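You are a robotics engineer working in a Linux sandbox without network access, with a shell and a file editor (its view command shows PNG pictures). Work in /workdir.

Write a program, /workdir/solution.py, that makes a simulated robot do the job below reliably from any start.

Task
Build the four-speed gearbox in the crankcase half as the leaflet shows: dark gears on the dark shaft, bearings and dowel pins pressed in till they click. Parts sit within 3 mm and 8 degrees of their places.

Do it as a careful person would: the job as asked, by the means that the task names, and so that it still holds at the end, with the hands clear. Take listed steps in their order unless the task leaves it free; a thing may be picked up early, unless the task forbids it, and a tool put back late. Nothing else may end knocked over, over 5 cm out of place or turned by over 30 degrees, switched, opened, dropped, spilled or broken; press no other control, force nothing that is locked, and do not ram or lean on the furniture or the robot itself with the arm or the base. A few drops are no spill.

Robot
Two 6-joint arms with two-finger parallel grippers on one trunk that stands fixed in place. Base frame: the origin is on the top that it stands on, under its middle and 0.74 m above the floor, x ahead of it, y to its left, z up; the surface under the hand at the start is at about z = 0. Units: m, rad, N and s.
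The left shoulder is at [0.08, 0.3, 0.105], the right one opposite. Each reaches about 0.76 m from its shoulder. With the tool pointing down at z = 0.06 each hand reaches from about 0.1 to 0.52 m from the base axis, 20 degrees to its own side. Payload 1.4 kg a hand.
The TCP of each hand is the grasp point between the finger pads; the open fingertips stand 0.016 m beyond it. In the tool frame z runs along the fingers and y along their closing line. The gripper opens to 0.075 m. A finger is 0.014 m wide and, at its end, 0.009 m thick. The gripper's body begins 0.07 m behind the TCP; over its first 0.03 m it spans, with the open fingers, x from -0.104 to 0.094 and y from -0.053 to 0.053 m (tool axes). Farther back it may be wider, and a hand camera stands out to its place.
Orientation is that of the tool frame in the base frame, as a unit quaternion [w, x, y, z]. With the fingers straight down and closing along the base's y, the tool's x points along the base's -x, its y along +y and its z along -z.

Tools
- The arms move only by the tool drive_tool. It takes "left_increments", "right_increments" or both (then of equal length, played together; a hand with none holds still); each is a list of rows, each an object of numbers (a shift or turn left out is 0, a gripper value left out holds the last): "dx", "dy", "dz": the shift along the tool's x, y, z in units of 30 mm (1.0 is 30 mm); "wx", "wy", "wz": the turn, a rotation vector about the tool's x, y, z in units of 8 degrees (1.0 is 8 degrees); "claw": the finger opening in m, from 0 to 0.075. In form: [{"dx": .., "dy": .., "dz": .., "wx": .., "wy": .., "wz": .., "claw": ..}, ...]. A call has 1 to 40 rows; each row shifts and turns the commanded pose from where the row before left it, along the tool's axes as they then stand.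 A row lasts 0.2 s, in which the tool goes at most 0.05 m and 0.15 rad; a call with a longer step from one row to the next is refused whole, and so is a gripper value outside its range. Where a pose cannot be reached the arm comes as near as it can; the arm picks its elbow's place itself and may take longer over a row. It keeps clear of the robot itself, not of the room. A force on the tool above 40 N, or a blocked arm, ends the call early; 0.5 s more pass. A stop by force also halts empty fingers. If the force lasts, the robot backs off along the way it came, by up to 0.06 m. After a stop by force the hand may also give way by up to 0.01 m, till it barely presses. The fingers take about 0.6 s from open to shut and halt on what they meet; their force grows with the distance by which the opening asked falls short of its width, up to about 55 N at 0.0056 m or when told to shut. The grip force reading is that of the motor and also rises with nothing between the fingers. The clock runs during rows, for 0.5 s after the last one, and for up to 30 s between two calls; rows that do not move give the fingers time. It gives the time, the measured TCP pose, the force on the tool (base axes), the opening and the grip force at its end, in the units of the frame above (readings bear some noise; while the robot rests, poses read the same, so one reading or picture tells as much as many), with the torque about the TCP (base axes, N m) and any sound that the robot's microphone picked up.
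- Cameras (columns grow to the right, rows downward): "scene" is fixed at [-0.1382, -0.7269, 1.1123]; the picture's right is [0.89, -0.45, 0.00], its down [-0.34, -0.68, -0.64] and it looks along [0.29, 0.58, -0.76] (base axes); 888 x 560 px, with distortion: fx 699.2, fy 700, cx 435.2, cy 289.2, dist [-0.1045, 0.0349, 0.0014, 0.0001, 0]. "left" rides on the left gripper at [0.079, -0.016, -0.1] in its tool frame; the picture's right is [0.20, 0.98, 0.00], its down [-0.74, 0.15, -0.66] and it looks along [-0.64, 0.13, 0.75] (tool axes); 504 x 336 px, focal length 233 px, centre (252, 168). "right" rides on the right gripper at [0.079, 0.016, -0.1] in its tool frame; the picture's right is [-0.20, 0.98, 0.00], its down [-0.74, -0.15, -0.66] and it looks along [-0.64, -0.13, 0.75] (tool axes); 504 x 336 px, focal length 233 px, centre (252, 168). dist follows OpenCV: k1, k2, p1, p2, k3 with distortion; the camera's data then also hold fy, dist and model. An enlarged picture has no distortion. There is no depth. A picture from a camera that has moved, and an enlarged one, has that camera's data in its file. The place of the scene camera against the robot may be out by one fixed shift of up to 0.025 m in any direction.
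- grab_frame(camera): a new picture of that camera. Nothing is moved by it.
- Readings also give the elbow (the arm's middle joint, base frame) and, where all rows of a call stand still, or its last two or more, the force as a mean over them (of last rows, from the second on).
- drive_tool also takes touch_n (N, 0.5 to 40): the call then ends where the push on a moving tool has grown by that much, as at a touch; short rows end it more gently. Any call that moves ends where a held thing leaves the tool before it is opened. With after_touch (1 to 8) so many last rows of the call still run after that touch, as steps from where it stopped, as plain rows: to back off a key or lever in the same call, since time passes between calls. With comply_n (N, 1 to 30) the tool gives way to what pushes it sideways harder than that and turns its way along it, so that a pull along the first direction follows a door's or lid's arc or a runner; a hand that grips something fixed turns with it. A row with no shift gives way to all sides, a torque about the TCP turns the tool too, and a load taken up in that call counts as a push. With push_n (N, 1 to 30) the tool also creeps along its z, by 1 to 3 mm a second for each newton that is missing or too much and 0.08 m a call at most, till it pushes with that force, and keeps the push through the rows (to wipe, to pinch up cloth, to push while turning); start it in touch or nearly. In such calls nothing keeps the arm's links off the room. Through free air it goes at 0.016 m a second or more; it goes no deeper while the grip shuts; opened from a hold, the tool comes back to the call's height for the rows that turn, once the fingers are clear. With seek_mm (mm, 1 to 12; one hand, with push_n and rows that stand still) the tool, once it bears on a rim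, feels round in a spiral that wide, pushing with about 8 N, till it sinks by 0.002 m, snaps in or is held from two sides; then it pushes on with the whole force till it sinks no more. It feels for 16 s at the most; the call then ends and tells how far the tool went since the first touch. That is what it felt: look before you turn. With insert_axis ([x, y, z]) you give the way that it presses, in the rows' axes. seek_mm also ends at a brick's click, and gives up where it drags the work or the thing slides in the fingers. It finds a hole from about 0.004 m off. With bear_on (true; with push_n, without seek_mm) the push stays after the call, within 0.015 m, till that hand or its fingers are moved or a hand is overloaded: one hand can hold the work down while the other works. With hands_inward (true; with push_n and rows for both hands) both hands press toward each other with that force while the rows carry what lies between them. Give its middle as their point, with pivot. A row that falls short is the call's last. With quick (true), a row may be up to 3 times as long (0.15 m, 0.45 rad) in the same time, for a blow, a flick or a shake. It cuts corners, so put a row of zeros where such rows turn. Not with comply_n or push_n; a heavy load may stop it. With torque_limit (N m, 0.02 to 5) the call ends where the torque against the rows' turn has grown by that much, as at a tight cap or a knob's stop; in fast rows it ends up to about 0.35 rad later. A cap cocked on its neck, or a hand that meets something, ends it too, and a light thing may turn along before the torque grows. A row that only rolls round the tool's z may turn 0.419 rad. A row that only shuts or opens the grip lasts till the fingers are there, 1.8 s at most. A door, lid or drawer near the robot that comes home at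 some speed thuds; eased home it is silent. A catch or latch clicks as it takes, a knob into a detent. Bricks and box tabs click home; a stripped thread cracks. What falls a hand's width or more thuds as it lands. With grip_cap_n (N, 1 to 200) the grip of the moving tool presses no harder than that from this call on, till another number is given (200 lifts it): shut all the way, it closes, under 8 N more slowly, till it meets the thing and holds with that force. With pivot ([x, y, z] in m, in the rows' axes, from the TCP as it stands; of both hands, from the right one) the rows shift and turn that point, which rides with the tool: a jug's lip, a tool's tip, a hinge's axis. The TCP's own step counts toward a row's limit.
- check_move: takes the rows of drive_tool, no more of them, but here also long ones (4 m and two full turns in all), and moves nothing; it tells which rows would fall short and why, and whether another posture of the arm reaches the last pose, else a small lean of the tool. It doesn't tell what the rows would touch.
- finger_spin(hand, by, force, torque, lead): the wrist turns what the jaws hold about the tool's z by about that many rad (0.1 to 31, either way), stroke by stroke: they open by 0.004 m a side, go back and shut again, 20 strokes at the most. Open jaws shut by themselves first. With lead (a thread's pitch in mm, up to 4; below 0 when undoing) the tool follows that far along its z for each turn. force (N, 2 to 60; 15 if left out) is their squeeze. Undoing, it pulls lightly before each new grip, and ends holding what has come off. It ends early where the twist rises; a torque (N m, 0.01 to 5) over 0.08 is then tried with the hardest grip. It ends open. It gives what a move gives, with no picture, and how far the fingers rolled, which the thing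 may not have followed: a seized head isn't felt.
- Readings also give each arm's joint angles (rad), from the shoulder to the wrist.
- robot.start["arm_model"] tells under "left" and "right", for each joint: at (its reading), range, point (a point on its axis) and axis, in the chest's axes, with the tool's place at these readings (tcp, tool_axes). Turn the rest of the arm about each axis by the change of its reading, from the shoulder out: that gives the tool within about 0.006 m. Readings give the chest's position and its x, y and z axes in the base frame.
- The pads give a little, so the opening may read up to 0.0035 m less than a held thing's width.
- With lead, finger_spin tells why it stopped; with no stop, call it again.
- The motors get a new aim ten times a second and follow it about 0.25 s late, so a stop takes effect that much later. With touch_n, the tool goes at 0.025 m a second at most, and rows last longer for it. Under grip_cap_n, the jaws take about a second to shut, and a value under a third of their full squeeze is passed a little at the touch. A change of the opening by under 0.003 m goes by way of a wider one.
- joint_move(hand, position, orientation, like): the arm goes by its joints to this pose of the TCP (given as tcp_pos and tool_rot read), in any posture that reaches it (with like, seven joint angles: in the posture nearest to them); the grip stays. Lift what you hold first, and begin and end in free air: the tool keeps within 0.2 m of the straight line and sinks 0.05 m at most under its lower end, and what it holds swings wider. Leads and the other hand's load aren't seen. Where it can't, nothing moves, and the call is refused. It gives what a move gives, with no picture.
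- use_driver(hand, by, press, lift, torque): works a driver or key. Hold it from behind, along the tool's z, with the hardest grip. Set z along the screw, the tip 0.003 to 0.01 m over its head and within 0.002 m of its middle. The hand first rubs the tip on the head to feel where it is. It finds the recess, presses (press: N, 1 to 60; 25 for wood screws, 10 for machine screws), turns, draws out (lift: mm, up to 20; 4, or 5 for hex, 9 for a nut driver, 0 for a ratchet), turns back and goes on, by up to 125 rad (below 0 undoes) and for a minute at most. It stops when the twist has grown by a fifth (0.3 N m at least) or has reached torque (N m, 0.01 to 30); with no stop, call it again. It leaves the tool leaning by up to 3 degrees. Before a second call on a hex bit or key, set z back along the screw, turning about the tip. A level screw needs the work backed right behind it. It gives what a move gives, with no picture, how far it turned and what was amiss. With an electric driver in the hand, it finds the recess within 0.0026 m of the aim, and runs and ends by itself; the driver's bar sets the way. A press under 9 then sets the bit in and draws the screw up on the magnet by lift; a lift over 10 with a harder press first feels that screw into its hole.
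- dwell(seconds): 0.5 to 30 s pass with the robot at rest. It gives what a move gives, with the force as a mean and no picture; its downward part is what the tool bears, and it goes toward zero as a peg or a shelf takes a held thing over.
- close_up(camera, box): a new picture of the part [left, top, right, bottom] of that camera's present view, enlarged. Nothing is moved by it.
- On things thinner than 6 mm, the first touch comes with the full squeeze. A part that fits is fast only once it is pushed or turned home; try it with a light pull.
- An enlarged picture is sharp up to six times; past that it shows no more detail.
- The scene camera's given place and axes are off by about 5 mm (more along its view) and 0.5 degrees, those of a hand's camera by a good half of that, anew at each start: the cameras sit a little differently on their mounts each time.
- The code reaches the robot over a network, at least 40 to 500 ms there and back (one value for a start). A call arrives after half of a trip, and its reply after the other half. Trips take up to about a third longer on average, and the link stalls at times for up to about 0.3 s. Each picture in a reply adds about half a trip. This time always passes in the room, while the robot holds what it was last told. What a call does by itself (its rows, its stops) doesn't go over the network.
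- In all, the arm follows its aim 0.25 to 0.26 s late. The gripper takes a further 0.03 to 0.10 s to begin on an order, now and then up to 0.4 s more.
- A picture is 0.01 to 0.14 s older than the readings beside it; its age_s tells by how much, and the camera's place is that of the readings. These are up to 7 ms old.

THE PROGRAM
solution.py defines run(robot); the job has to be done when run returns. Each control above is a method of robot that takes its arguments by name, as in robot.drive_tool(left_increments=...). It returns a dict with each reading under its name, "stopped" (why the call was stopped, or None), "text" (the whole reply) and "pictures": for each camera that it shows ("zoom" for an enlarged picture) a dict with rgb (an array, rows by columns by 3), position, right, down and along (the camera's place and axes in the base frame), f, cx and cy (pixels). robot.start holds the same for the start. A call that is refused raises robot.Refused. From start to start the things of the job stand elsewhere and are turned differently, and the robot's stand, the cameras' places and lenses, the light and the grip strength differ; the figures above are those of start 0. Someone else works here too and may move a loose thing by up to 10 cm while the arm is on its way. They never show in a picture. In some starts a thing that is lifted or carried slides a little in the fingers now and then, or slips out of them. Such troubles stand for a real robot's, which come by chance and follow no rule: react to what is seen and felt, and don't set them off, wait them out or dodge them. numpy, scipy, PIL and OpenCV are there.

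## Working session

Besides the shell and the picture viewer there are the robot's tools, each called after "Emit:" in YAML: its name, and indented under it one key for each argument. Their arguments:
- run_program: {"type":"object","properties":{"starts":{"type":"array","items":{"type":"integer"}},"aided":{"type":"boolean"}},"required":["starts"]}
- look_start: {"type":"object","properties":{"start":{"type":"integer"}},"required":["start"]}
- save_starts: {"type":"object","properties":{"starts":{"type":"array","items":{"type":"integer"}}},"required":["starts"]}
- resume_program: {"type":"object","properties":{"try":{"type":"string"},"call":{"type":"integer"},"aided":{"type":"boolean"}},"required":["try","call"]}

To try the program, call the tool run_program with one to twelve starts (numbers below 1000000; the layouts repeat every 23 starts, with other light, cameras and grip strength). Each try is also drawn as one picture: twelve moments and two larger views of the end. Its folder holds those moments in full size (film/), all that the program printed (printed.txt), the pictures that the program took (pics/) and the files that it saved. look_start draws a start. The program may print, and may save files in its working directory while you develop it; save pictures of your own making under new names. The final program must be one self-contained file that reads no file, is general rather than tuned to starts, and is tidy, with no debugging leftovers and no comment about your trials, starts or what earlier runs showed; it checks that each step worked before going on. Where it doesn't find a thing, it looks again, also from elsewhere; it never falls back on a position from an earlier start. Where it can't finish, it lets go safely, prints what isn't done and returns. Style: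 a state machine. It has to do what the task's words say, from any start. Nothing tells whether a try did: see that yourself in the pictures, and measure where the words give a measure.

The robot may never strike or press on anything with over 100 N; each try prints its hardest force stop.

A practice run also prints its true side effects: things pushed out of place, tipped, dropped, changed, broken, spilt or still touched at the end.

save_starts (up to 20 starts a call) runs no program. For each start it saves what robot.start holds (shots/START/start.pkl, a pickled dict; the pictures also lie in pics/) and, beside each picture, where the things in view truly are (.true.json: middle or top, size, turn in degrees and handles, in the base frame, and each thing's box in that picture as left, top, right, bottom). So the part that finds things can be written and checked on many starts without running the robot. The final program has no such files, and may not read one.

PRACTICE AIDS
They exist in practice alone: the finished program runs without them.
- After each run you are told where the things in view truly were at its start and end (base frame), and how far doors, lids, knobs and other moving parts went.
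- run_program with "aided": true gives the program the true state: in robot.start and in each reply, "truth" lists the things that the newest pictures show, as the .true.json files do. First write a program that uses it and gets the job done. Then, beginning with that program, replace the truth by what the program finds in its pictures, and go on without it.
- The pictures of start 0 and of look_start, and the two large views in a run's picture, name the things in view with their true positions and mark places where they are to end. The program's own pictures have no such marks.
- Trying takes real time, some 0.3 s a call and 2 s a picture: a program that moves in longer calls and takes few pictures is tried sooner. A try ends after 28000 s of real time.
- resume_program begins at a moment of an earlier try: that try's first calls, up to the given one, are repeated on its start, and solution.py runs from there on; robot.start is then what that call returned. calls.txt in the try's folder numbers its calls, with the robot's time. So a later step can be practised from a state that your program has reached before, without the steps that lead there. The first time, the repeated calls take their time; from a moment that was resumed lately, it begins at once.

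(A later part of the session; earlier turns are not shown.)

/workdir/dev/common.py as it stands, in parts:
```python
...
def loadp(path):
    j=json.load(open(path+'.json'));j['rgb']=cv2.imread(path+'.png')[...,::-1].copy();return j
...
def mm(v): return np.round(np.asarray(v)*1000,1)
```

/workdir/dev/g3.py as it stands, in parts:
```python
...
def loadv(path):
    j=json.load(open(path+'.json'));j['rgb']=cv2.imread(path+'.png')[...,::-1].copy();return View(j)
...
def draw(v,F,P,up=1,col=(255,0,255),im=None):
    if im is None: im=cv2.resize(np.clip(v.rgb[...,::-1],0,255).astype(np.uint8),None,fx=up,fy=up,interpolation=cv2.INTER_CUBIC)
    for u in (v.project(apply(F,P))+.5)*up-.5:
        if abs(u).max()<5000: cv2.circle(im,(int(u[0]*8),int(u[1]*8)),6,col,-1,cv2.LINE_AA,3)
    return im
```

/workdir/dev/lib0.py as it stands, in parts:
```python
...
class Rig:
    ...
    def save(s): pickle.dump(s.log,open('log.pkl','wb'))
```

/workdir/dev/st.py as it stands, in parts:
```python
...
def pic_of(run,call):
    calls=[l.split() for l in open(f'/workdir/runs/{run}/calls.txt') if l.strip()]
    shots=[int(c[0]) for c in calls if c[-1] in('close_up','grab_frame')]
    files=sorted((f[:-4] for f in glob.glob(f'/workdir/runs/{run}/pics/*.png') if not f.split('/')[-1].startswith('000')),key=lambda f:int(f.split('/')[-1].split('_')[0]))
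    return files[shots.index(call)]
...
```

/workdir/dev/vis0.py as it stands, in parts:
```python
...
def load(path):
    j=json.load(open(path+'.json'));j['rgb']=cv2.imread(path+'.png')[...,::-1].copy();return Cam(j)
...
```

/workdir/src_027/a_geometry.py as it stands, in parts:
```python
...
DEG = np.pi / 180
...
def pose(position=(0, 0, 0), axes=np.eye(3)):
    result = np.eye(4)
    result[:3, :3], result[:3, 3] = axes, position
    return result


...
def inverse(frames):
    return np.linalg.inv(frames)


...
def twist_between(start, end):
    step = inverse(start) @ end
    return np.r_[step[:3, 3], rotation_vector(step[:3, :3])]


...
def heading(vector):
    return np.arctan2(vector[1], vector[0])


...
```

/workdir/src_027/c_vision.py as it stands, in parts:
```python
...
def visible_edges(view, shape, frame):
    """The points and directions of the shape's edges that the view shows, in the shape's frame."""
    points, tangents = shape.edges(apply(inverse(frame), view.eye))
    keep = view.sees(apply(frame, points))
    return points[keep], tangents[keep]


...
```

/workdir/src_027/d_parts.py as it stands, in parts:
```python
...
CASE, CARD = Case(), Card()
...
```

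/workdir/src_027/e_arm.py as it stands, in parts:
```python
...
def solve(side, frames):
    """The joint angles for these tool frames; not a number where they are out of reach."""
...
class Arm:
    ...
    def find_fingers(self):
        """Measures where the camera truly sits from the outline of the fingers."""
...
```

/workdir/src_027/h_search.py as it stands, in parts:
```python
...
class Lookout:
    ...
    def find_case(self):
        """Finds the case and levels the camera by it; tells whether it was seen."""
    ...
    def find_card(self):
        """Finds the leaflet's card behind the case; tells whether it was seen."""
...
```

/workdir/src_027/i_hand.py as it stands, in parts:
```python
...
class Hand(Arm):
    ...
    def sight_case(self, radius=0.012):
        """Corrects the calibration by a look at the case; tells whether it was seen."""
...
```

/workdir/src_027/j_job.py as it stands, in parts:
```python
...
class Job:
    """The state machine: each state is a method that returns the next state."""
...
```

View /tmp/pins_027.png

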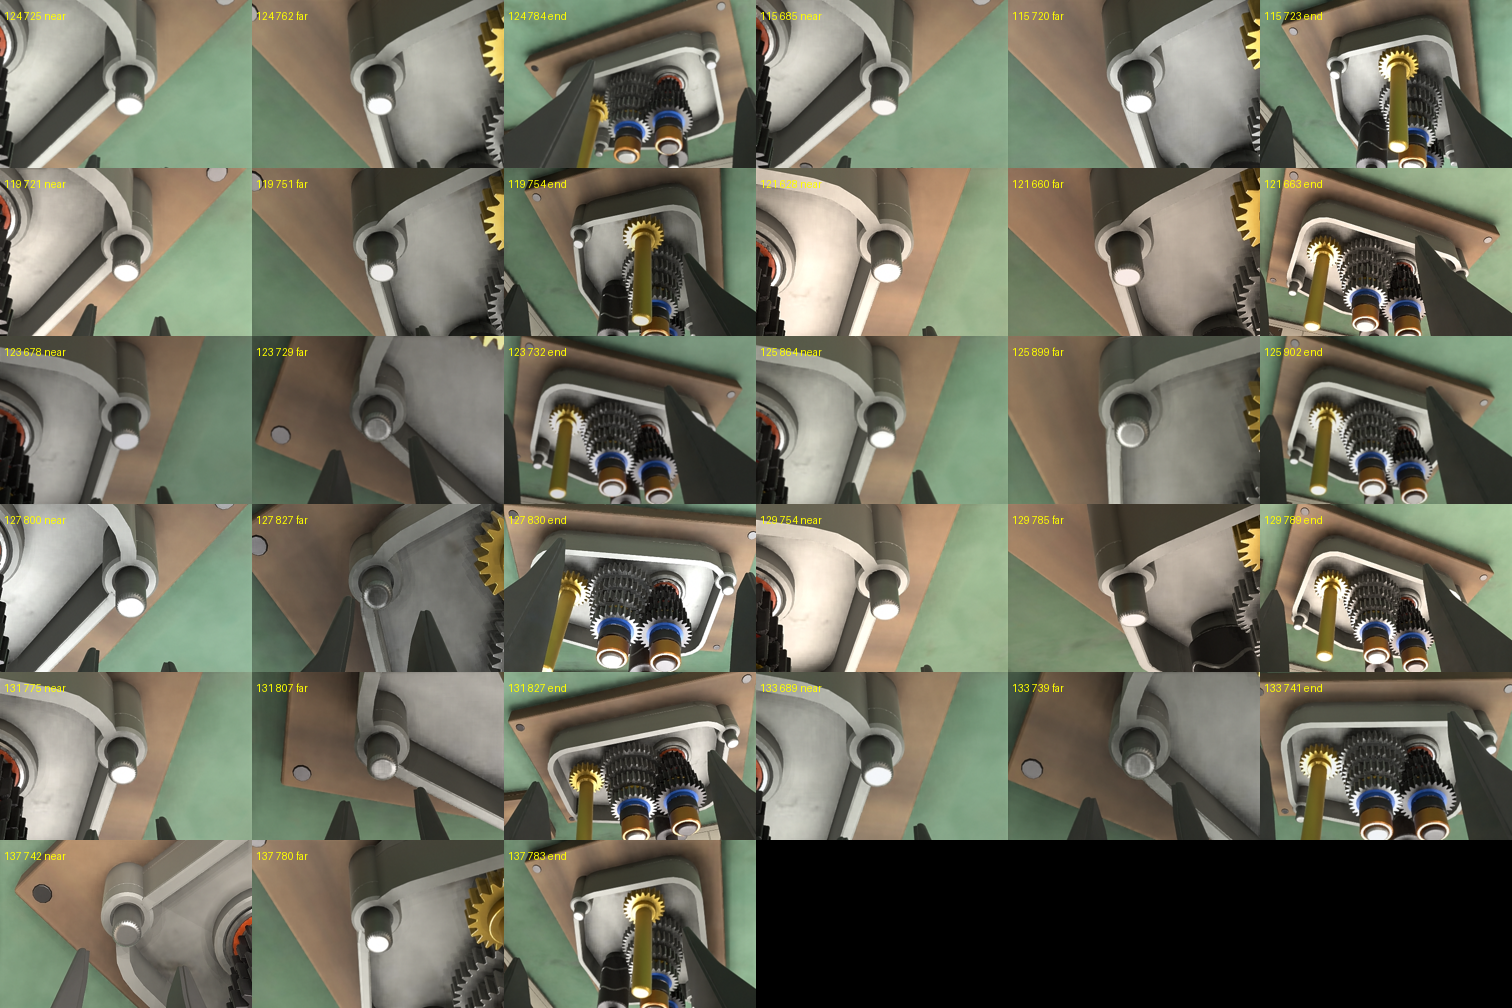

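View /workdir/runs/027_start117/film.png

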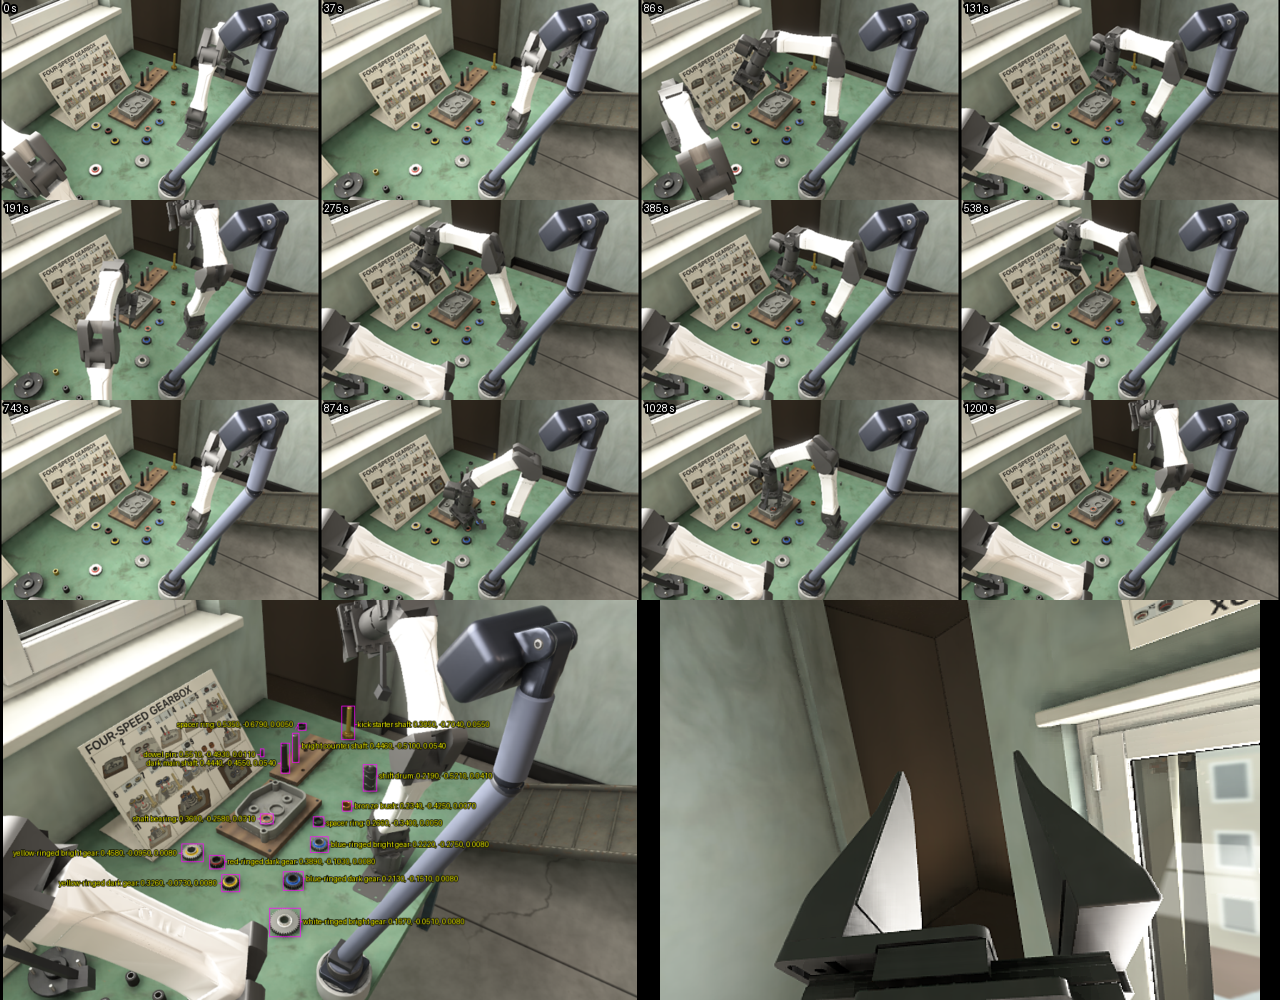

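```bash
cd /workdir; python3 - <<'EOF'
import glob,json
T={}
for f in glob.glob('shots/2/pics/*.true.json'):
    for t in json.load(open(f))['things']: T[t['name'],tuple(t['centre'])]=1
for f in glob.glob('runs/*_start2/known.json'):
    for t in json.load(open(f)): T[t['name'],tuple(t['centre'])]=1
print([k for k in T if 'bear' in k[0] or 'pin' in k[0] or 'bush' in k[0]])
EOF
for s in 2 25 48 71; do grep -h "plan" runs/0*_start$s/log.txt 2>/dev/null | head -3 | cut -c1-160; done; cd runs/027_start117; awk '{print $1,$2,$4}' calls.txt | tail -n +330 | awk 'BEGIN{p=""} {if($3!=p){printf "%s%s@%s:%s",(p==""?"":"x" n " "),$1,int($2),substr($3,1,2); n=0} n++; p=$3} END{print "x" n}' | fold -w 200; cd ../../dev; cat > mo.py <<'EOF'
from st import *
from PIL import Image, ImageDraw
run=sys.argv[1];R=[tuple(map(int,a.split('-'))) for a in sys.argv[2:]]
calls=[l.split() for l in open(f'/workdir/runs/{run}/calls.txt') if l.strip()]
C=[int(c[0]) for c in calls if c[-1] in('close_up','grab_frame') and any(a<=int(c[0])<=b for a,b in R)]
out=Image.new('RGB',(1512,168*((len(C)+5)//6)))
for k,c in enumerate(C):
    out.paste(Image.open(pic_of(run,c)+'.png').resize((252,168)),(k%6*252,k//6*168));ImageDraw.Draw(out).text((k%6*252+4,k//6*168+10),str(c),fill='yellow')
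out.save('/tmp/mo.png');print(out.size)
EOF
python3 mo.py 027_start117 39-70 405-470
```

```text
[('bronze bush', (0.234, -0.425, 0.007)), ('bronze bush', (0.126, -0.424, 0.007)), ('shaft bearing', (0.246, -0.211, 0.005)), ('dowel pin', (0.551, -0.493, 0.011)), ('shaft bearing', (0.255, -0.594, 0.005))]
  42  111.1   plan right  cost 6.8 tilt 5.0 spins 96.0 -72.5 short 7.9 from [ 235.  -191.3] to [ 350.  -241.    22.4]
  44  118.7   plan right  cost 7.0 tilt 15.0 spins 0.0 -72.5 short 7.9 from [ 248.8 -198.6] to [ 350.  -241.    22.4]
  49  113.8   plan right  cost 6.1 tilt 10.0 spins -12.0 -72.5 short 6.2 from [ 235.  -191.3] to [ 350.  -241.    22.4]
  50  215.9   plan right  cost 8.2 tilt 5.0 spin -48.0 from [ 282.2 -600.2] 
  84  273.3   plan right  cost 9.1 tilt 15.0 spin -12.0 from [ 267.2 -215.2] 
 119  347.2   plan right  cost 1.0 tilt 20.0 spin -12.0 from [ 467.4 -459.7] 
 168  564.0   plan right  cost 8.4 tilt 5.0 spin 84.0 from [ 246.5 -240.1] 
 181  605.3   plan right  cost 8.3 tilt 5.0 spin 84.0 from [ 224.9 -229. ] 
 184  618.5   plan right  cost 8.6 tilt 5.0 spin 108.0 from [ 252.6 -220.6] 
330@728:clx1 331@734:drx2 333@738:clx6 339@767:drx2 341@771:clx6 347@802:drx2 349@806:clx6 355@836:drx3 358@844:grx1 359@853:jox1 360@856:drx1 361@856:clx1 362@863:jox1 363@865:drx1 364@865:clx1 365@8
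65:chx1 366@866:drx4 370@870:clx1 371@871:drx3 374@875:clx1 375@880:drx1 376@880:clx2 378@882:drx2 380@884:clx1 381@886:drx5 386@893:clx1 387@895:drx8 395@904:clx2 397@907:jox1 398@914:drx1 399@915:cl
x1 400@919:drx1 401@919:grx1 402@923:clx3 405@928:drx1 406@928:clx3 409@939:drx1 410@939:clx3 413@948:drx1 414@948:clx5 419@961:drx1 420@961:clx5 425@975:drx1 426@975:clx2 428@987:jox1 429@991:drx1 43
0@991:clx2 432@993:chx1 433@995:drx2 435@996:clx2 437@998:drx11 448@1011:jox2 450@1023:drx1 451@1023:clx2 453@1025:chx1 454@1026:drx2 456@1027:clx2 458@1029:drx7 465@1038:jox2 467@1045:drx1 468@1045:c
lx2 470@1047:chx1 471@1048:drx2 473@1049:grx1 474@1050:clx1 475@1051:drx6 481@1058:jox2 483@1070:drx1 484@1070:grx1 485@1070:clx1 486@1072:chx1 487@1073:drx2 489@1074:grx1 490@1075:clx1 491@1076:drx6 
497@1084:jox2 499@1091:drx1 500@1091:grx1 501@1091:clx1 502@1093:chx1 503@1094:drx2 505@1095:grx1 506@1096:clx1 507@1097:drx3 510@1101:jox1 511@1106:drx1 512@1106:clx3 515@1118:drx1 516@1118:clx4 520@
1131:drx1 521@1131:clx2 523@1141:drx1 524@1142:clx3 527@1154:drx1 528@1154:clx2 530@1167:drx1 531@1167:clx3 534@1180:jox1 535@1184:drx1 536@1184:clx2 538@1186:chx1 539@1188:drx2 541@1189:clx2 543@1191
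:drx3 546@1195:jox1 547@1199:drx1
(1512, 1512)
```

View /tmp/mo.png

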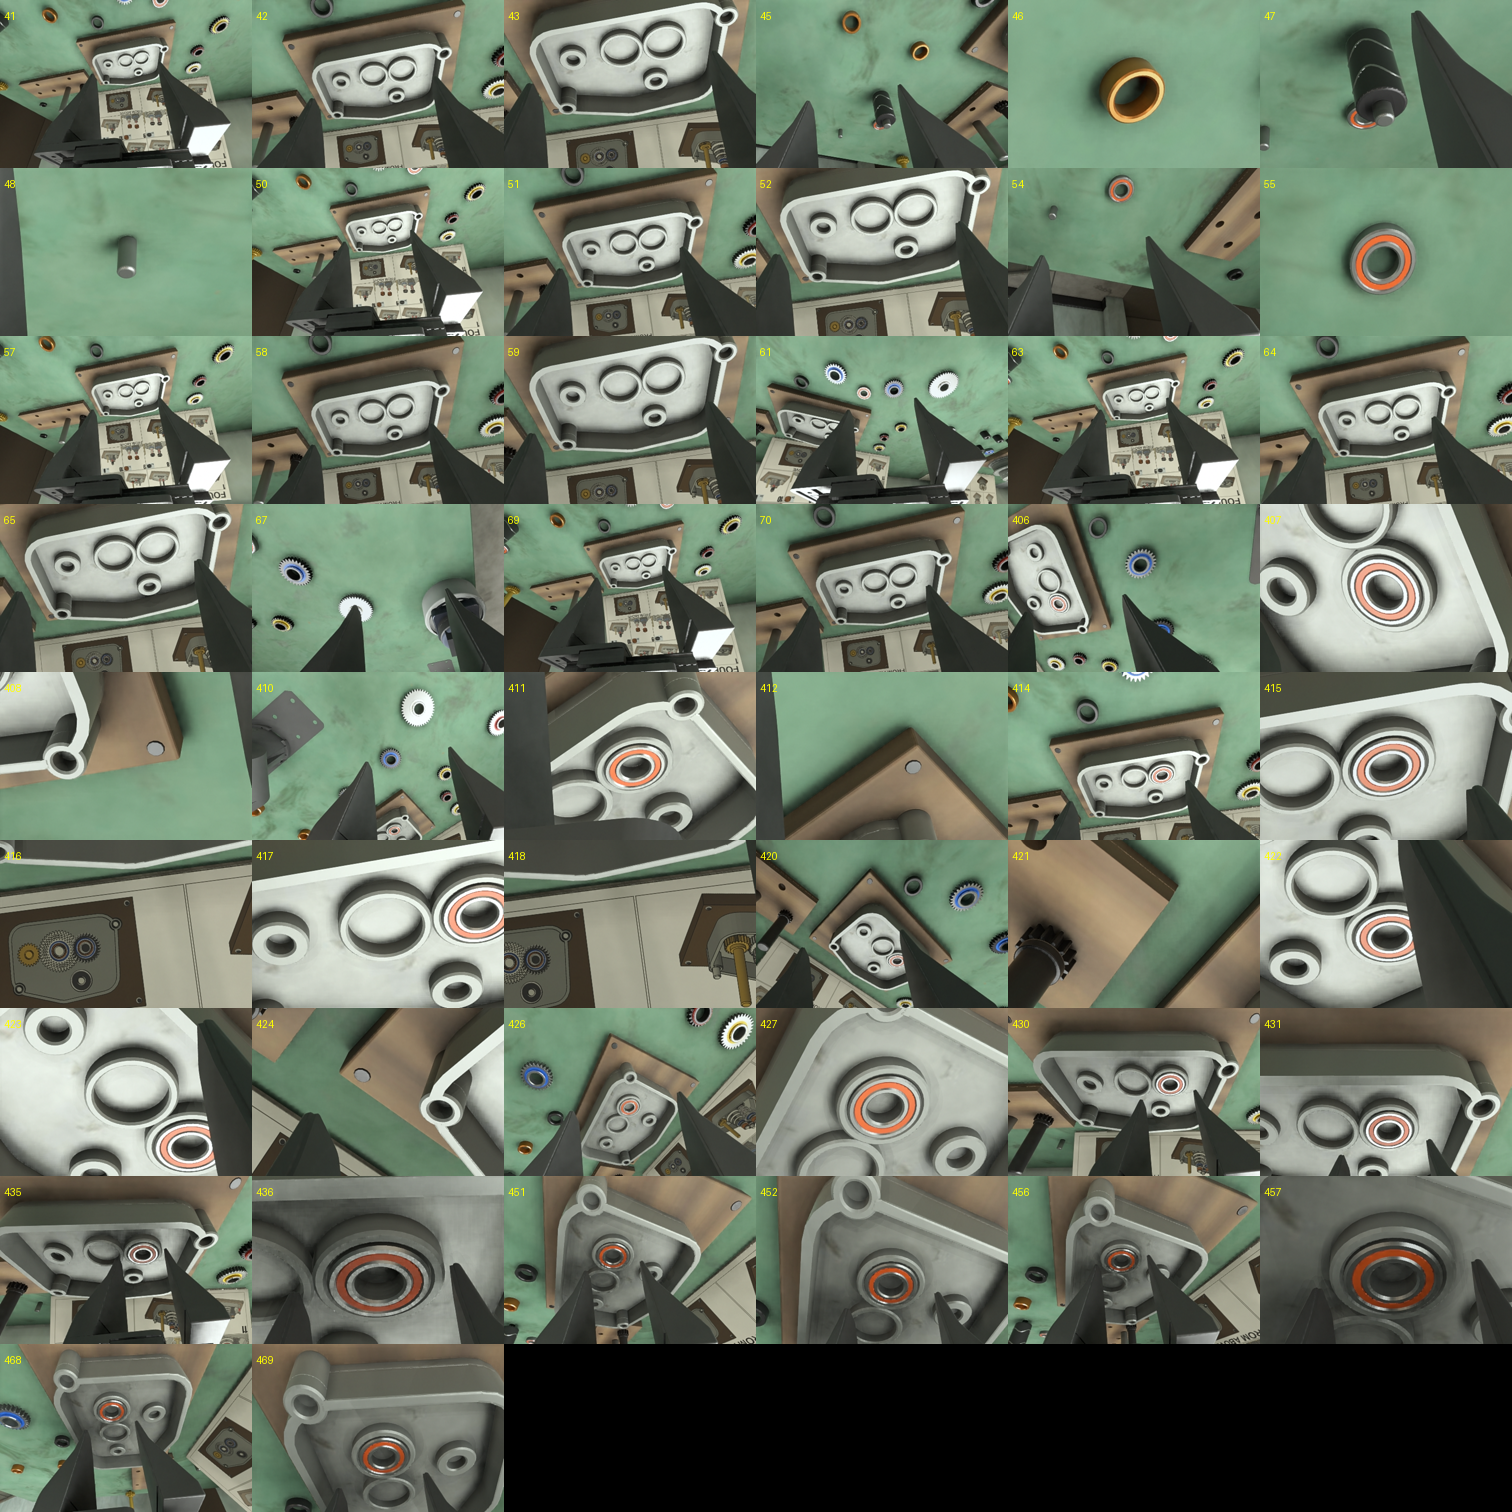

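Emit:
save_starts:
  starts: [117]

```text
shots/117: start.pkl, pics/000_scene.true.json, pics/000_right.true.json, pics/000_left.true.json
```

```bash
cd /workdir; cat src/c_vision.py
```

```text
# ---------------------------------------------------------------- fitting shapes to pictures

class View:
    """A picture, its lens, the pose of its camera and what hides things from it."""
    DIRECTIONS = 12

    def __init__(self, picture):
        left, _, right = np.linalg.svd(np.array([picture[key] for key in ("right", "down", "along")], float).T)
        self.pose = pose(picture["position"], left @ right)
        self.focal = np.array([picture["f"], picture.get("fy", picture["f"])], float)
        self.centre = np.array([picture["cx"], picture["cy"]]) - 0.5
        self.distortion = picture.get("dist")
        self.rgb = np.asarray(picture["rgb"], np.float32)
        self.size = np.array(self.rgb.shape[1::-1])
        self.blockers = []
        self.cache = {}

    @property
    def eye(self):
        return self.pose[:3, 3]

    def distort(self, plane):
        if self.distortion is None:
            return plane
        k1, k2, p1, p2, k3 = self.distortion
        x, y = np.clip(plane[..., 0], -1.3, 1.3), np.clip(plane[..., 1], -1.3, 1.3)
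        r2 = x * x + y * y
        gain = 1 + r2 * (k1 + r2 * (k2 + r2 * k3))
        return np.stack([x * gain + 2 * p1 * x * y + p2 * (r2 + 2 * x * x),
                         y * gain + p1 * (r2 + 2 * y * y) + 2 * p2 * x * y], -1)

    def project(self, points):
        local = apply(inverse(self.pose), points)
        return self.distort(local[..., :2] / np.maximum(local[..., 2:], 1e-4)) * self.focal + self.centre

    def on_plane(self, pixels, height):
        """Where the rays through these pixels meet a level plane."""
        wanted = (np.asarray(pixels, float) - self.centre) / self.focal
        plane = wanted
        for _ in range(6):
            plane = plane + wanted - self.distort(plane)
        rays = np.concatenate([plane, np.ones_like(plane[..., :1])], -1) @ self.pose[:3, :3].T
        return self.eye + rays * (height - self.eye[2]) / np.minimum(rays[..., 2:], -1e-3)

    def scale(self, point):
        """Pixels to a metre at this point."""
        return self.focal[0] / max((point - self.eye) @ self.pose[:3, 2], 0.02)

    def contains(self, pixels, border=2):
        return np.all((pixels >= border) & (pixels < self.size - border - 1), axis=-1)

    def sees(self, points):
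        clear = self.contains(self.project(points))
        for shape, frame in self.blockers:
            back = inverse(frame)
            clear &= ~shape.hides(apply(back, points), apply(back, self.eye), 0.7 * MM)
        return clear

    def gradients(self, shrink=1):
        """Colour gradients along x and y and the local brightness, as seven channels."""
        if ("gradients", shrink) not in self.cache:
            image = self.rgb
            if shrink > 1:
                image = cv2.resize(image, None, fx=1 / shrink, fy=1 / shrink, interpolation=cv2.INTER_AREA)
            image = cv2.GaussianBlur(image, (0, 0), 0.8)
            grey = image.mean(2, keepdims=True)
            image = grey + 2 * (image - grey)
            level = cv2.GaussianBlur(grey, (0, 0), 2.5) + 40
            self.cache["gradients", shrink] = (cv2.Sobel(image, -1, 1, 0, scale=1 / 8),
                                               cv2.Sobel(image, -1, 0, 1, scale=1 / 8), level)
        return self.cache["gradients", shrink]

    def edge_maps(self, shrink):
        """For each direction, how surely an edge with that normal runs by each pixel."""
        if ("maps", shrink) not in self.cache:
            gx, gy, level = self.gradients(shrink)
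            xx, xy, yy = (gx * gx).mean(2), (gx * gy).mean(2), (gy * gy).mean(2)
            size = np.sqrt(xx + yy)
            normal = 0.5 * np.arctan2(2 * xy, xx - yy)
            strength = edge_strength(size / level) * np.clip(size / (cv2.dilate(size, np.ones((3, 3))) + 1e-6), 0, 1) ** 3
            maps = []
            for k in range(self.DIRECTIONS):
                match = strength * np.maximum(np.cos(2 * (normal - k * np.pi / self.DIRECTIONS)), 0) ** 3
                maps.append(cv2.GaussianBlur(cv2.dilate(match.astype(np.float32), np.ones((2, 2))), (0, 0), 0.6))
            self.cache["maps", shrink] = np.array(maps)
        return self.cache["maps", shrink]

    def tinted(self, points, tint):
        """For rows of points, how far the colour at each lies within a tint's ranges."""
        if tint not in self.cache:
            red, green, blue = np.moveaxis(np.log(cv2.GaussianBlur(self.rgb, (0, 0), 0.7) + 12), -1, 0)
            a, b = red - green, blue - green
            self.cache[tint] = ((a > tint[0]) & (a < tint[1]) & (b > tint[2]) & (b < tint[3])).astype(np.float32)
        return sample(self.cache[tint], self.project(points))


def edge_strength(contrast):
    return contrast ** 2 / (contrast ** 2 + 0.018 ** 2)


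def sample(image, pixels):
    pixels = pixels.astype(np.float32)
    return cv2.remap(image, pixels[..., 0], pixels[..., 1], cv2.INTER_LINEAR, borderMode=cv2.BORDER_REPLICATE)


def visible_edges(view, shape, frame):
    """The points and directions of the shape's edges that the view shows, in the shape's frame."""
    points, tangents = shape.edges(apply(inverse(frame), view.eye))
    keep = view.sees(apply(frame, points))
    return points[keep], tangents[keep]


def image_edges(view, frame, points, tangents):
    pixels = view.project(apply(frame, points))
    along = unit(view.project(apply(frame, points + 0.1 * MM * tangents)) - pixels)
    return pixels, np.stack([-along[:, 1], along[:, 0]], 1)


def nearest_edges(view, pixels, normals, reach):
    """Across each outline point, the offset to the likeliest edge and that edge's strength."""
    gx, gy, level = view.gradients()
    steps = np.arange(-np.ceil(2 * reach) - 2, np.ceil(2 * reach) + 3)
    line = pixels[:, None] + steps[None, :, None] * normals[:, None]
    gx, gy, nx, ny = sample(gx, line), sample(gy, line), normals[:, 0, None, None], normals[:, 1, None, None]
    across = np.sqrt(((gx * nx + gy * ny) ** 2).mean(2))
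    along = np.sqrt(((gy * nx - gx * ny) ** 2).mean(2))
    before, middle, after = across[:, :-2], across[:, 1:-1], across[:, 2:]
    contrast = middle / sample(level, line)[:, 1:-1]
    strength = edge_strength(contrast) * (middle ** 2 / (middle ** 2 + along[:, 1:-1] ** 2 + 1e-9)) ** 3
    strength *= (middle >= before) & (middle > after)
    offset = steps[1:-1] + np.clip(0.5 * (before - after) / np.minimum(before + after - 2 * middle, -1e-6), -0.5, 0.5)
    best = np.argmax(strength * contrast ** 0.3 * np.exp(-0.5 * (offset / reach) ** 2), axis=1)
    rows = np.arange(len(pixels))
    return offset[rows, best], strength[rows, best]


@dataclass
class Fit:
    """A shape's pose, the share of its visible outline found there, how well the pose is fixed, and the share found
    of the edges that run in the least supported direction."""
    frame: np.ndarray
    quality: float = 0.0
    count: int = 0
    information: np.ndarray = None
    weakest: float = 0.0


def refine(view, shape, frame, spread, reach, prior=None):
    """Moves a shape until its outline lies on the picture's edges; spread is the prior's uncertainty."""
    prior = frame if prior is None else prior
    stiffness = np.diag(1 / np.asarray(spread, float) ** 2)
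    result = Fit(frame)
    for number, width in enumerate(np.r_[np.geomspace(max(reach, 1.2), 1.2, 6), 1.2, 1.2]):
        if number % 3 == 0:
            points, tangents = visible_edges(view, shape, frame)
            if len(points) < 8:
                return result
        pixels, normals = image_edges(view, frame, points, tangents)
        offset, strength = nearest_edges(view, pixels, normals, width)
        strength = strength * view.contains(pixels)
        shifted = view.project(apply(frame, points + 1e-5 * np.eye(3)[:, None]))
        shift = ((shifted - pixels) * normals).sum(-1).T / 1e-5
        slope = np.hstack([shift, np.cross(points, shift)])
        step, pull = np.zeros(6), stiffness @ twist_between(frame, prior)
        for _ in range(3):
            weight = strength / (1 + ((offset - slope @ step) / width) ** 2) ** 2 / width ** 2
            information = slope.T @ (weight[:, None] * slope) * min(1.0, 80 / len(offset))
            push = slope.T @ (weight * offset) * min(1.0, 80 / len(offset))
            step = np.linalg.solve(information + stiffness, push + pull)
        frame = nudged(frame, step)
        found = strength * np.exp(-0.5 * ((offset - slope @ step) / 1.2) ** 2)
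        shares = np.linalg.solve(normals.T @ normals + np.eye(2), normals.T @ (found[:, None] * normals))
        result = Fit(frame, float(found.mean()), len(offset), information, float(np.linalg.eigvals(shares).real.min()))
    return result


def slide(view, shape, frame, radius, count, level=False, whole=False):
    """Slides the outline, or what is in view of it, over the picture by up to radius (m), across the view or level;
    gives the best scores and their frames. In a whole outline, rare directions count for more than common ones."""
    points, tangents = shape.edges(apply(inverse(frame), view.eye)) if whole else visible_edges(view, shape, frame)
    if len(points) < 12:
        return []
    middle = apply(frame, shape.middle)
    scale = view.scale(middle)
    shrink = int(np.clip(round(scale * shape.grain), 1, 4))
    every = max(1, len(points) // 150)
    pixels, normals = image_edges(view, frame, points[::every], tangents[::every])
    maps = view.edge_maps(shrink)
    span = int(np.ceil(radius * scale / shrink))
    bins = np.rint(np.arctan2(normals[:, 1], normals[:, 0]) / np.pi * view.DIRECTIONS).astype(int) % view.DIRECTIONS
    weights = np.maximum(np.bincount(bins, minlength=view.DIRECTIONS), 1) ** (-0.6 if whole else 0.0)
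    totals = np.zeros((view.DIRECTIONS, 2 * span + 1, 2 * span + 1), np.float32)
    for (x, y), k in zip(((pixels + 0.5) / shrink + 0.5).astype(int).tolist(), bins.tolist()):
        x0, y0 = max(x - span, 0), max(y - span, 0)
        patch = maps[k, y0:max(y + span + 1, 0), x0:max(x + span + 1, 0)]
        x0, y0 = x0 - x + span, y0 - y + span
        totals[k, y0:y0 + patch.shape[0], x0:x0 + patch.shape[1]] += patch
    total = np.tensordot(weights / weights[bins].sum(), totals, 1)
    rows, columns = np.nonzero(total >= cv2.dilate(total, np.ones((5, 5))))
    hits = []
    for index in np.argsort(-total[rows, columns])[:count]:
        shift = np.array([columns[index] - span, rows[index] - span]) * shrink
        move = view.on_plane(view.project(middle) + shift, middle[2]) - middle if level \
            else view.pose[:3, :2] @ shift / scale
        hits.append((total[rows[index], columns[index]], pose(move) @ frame))
    return hits


def variants(view, shape, frame, angle, share):
    """The frame, also tipped toward the camera and spun by an angle, and nearer or farther by a share."""
    middle, steps = apply(frame, shape.middle), (0, -1, 1)
    return [pose(middle + (middle - view.eye) * share * far, rotation(view.pose[:3, 0] * angle * tip))
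            @ pose(-middle) @ frame @ about(2, angle * spin) for far in steps for tip in steps for spin in steps]


def locate(view, shape, frame, spread, radius, tries=3, level=False, starts=None):
    """Finds a shape within radius (m) of a frame or of other starts, whichever way its teeth stand."""
    spins = np.arange(4) * np.pi / 2 / shape.teeth if shape.teeth else [0.0]
    hits = [hit for start in starts or [frame] for spin in spins
            for hit in slide(view, shape, start @ about(2, spin), radius, tries, level)]
    hits.sort(key=lambda hit: -hit[0])
    reach = 2.0 * np.clip(round(view.scale(apply(frame, shape.middle)) * shape.grain), 1, 4)
    fits = [refine(view, shape, start, spread, reach, frame @ about(2, twist_between(frame, start)[5]))
            for _, start in hits[:tries]]
    best = max(fits, key=lambda fit: fit.quality, default=Fit(frame))
    if best.quality > 0.35 and not level:
        prior = frame @ about(2, twist_between(frame, best.frame)[5])
        best = max(best, refine(view, shape, best.frame, spread, 1.5 * reach, prior), key=lambda fit: fit.quality)
    return best
```

```bash
cd /workdir/dev; cat > r117.py <<'EOF'
from st import *
run='027_start117'
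class R:
    start=pickle.load(open('/workdir/shots/117/start.pkl','rb'));Q=[]
    def grab_frame(s,camera,box=None):
        p=loadp(pic_of(run,s.Q.pop(0)));return dict(pictures={camera:p,'zoom':p})
    close_up=grab_frame
r=R();job=Job(r);b=job.bench
for h in job.hands: h.joints=np.array([*job.OUT_OF_VIEW[0],np.pi/2,0])
r.Q=[3,4,5];print(job.lookout.find_case(),job.lookout.find_card(),'case',mm(b.case[:3,3]),heading(b.case[:2,0])/DEG,'card',mm(b.card[:3,3]))
h=job.hands[1]
def at(c):
    v=loadv(pic_of(run,c));h.joints=solve(h.side,v.pose@inverse(h.stated_mount));h.commanded=h.reading;r.Q=[c]
_loc=locate;ims=[]
def locate(view,shape,frame,*a,**k):
    f=_loc(view,shape,frame,*a,**k);print('   ',type(shape).__name__,round(f.quality,2),f.count,mm((f.frame-frame)[:3,3]),(twist_between(frame,f.frame)[3:]/DEG).round(1))
    if shape is CASE: 
        im=draw(view,frame,visible_edges(view,shape,frame)[0],1,(255,255,0));ims.append(draw(view,f.frame,visible_edges(view,shape,f.frame)[0],1,im=im))
    return f
if __name__=='__main__':
    at(41);h.find_fingers()
    at(42);print(h.sight_case(0.05));at(43);print(h.sight_case())
    at(51);print(h.sight_case(0.05));at(52);print(h.sight_case())
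    ims=(ims+[ims[0]*0]*9)[:9]
    cv2.imwrite('/tmp/r117.png',np.vstack([np.hstack([cv2.resize(i,(504,336)) for i in ims[k:k+3]]) for k in (0,3,6)]))
EOF
OMP_NUM_THREADS=1 python3 r117.py
```

```text
True True case [ 376.7 -295.6    0. ] 0.007959408836829092 card [ 522.3 -226.2    0. ]
False
False
False
False
Traceback (most recent call last):
  File "/workdir/dev/r117.py", line 24, in <module>
    ims=(ims+[ims[0]*0]*9)[:9]
              ~~~^^^
IndexError: list index out of range
```

View /tmp/r117.png

```text
The path /tmp/r117.png does not exist. Please provide a valid path.
```

```bash
cd /workdir/dev; sed -i "s/^if __name__=='__main__':/sys.modules['common'].locate=locate\nif __name__=='__main__':/" r117.py; OMP_NUM_THREADS=1 python3 r117.py
```

```text
True True case [ 376.7 -295.6    0. ] 0.007959408836829092 card [ 522.3 -226.2    0. ]
    Fingers 0.77 284 [ 1.7 -0.4 -3.3] [-0.  -0.1 -0.1]
    Case 0.47 962 [-29.8  -4.1 -27.9] [-0.3  1.2  2.3]
    Case 0.53 957 [-38.2  -5.4 -17.8] [0.1 3.9 3.1]
False
    Case 0.14 908 [-10.1  -9.9  -4.3] [0.3 0.  0.6]
    Case 0.15 944 [-20.6   5.3   4.8] [ 1.2 -2.3  5. ]
False
    Case 0.47 960 [-29.3  -4.3 -28.4] [-0.3  1.1  2.2]
    Case 0.52 956 [-38.6  -5.5 -17.2] [-0.2  4.   2.8]
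False
    Case 0.14 919 [-5.2 -7.  -8.1] [ 0.1 -0.5  0.9]
    Case 0.15 947 [-16.5   3.    0.1] [ 1.4 -3.6  5.4]
False
```

View /tmp/r117.png

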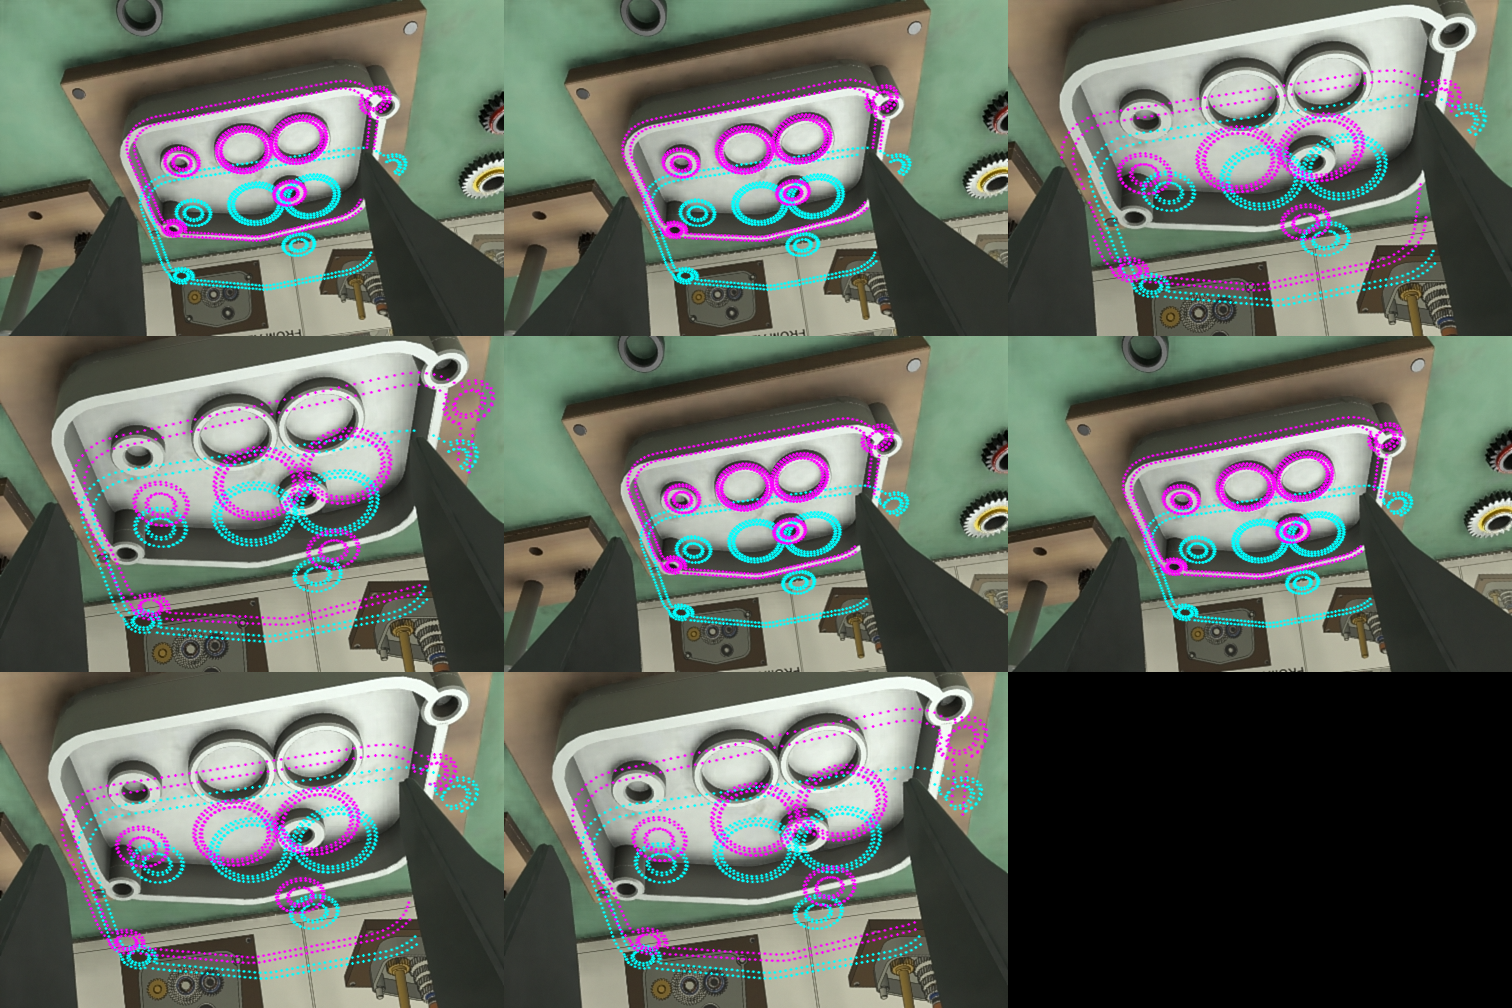

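```bash
cd /workdir; ls; wc -l solution.py src/*; cmp solution.py src_027/final_027.txt && echo same; cat dev/r117.py
```

```text
__pycache__
dev
pics
runs
shots
solution.py
src
src_014
src_015
src_017
src_019
src_022
src_023
src_024
src_025
src_026
src_027
src_old
start0
  2640 solution.py
   105 src/a_geometry.py
   123 src/b_shapes.py
   229 src/c_vision.py
   242 src/d_parts.py
   375 src/e_arm.py
   278 src/f_planner.py
   211 src/g_choice.py
   263 src/h_search.py
   203 src/i_hand.py
   593 src/j_job.py
  5262 total
same
from st import *
run='027_start117'
class R:
    start=pickle.load(open('/workdir/shots/117/start.pkl','rb'));Q=[]
    def grab_frame(s,camera,box=None):
        p=loadp(pic_of(run,s.Q.pop(0)));return dict(pictures={camera:p,'zoom':p})
    close_up=grab_frame
r=R();job=Job(r);b=job.bench
for h in job.hands: h.joints=np.array([*job.OUT_OF_VIEW[0],np.pi/2,0])
r.Q=[3,4,5];print(job.lookout.find_case(),job.lookout.find_card(),'case',mm(b.case[:3,3]),heading(b.case[:2,0])/DEG,'card',mm(b.card[:3,3]))
h=job.hands[1]
def at(c):
    v=loadv(pic_of(run,c));h.joints=solve(h.side,v.pose@inverse(h.stated_mount));h.commanded=h.reading;r.Q=[c]
_loc=locate;ims=[]
def locate(view,shape,frame,*a,**k):
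    f=_loc(view,shape,frame,*a,**k);print('   ',type(shape).__name__,round(f.quality,2),f.count,mm((f.frame-frame)[:3,3]),(twist_between(frame,f.frame)[3:]/DEG).round(1))
    if shape is CASE: 
        im=draw(view,frame,visible_edges(view,shape,frame)[0],1,(255,255,0));ims.append(draw(view,f.frame,visible_edges(view,shape,f.frame)[0],1,im=im))
    return f
sys.modules['common'].locate=locate
if __name__=='__main__':
    at(41);h.find_fingers()
    at(42);print(h.sight_case(0.05));at(43);print(h.sight_case())
    at(51);print(h.sight_case(0.05));at(52);print(h.sight_case())
    ims=(ims+[ims[0]*0]*9)[:9]
    cv2.imwrite('/tmp/r117.png',np.vstack([np.hstack([cv2.resize(i,(504,336)) for i in ims[k:k+3]]) for k in (0,3,6)]))
```

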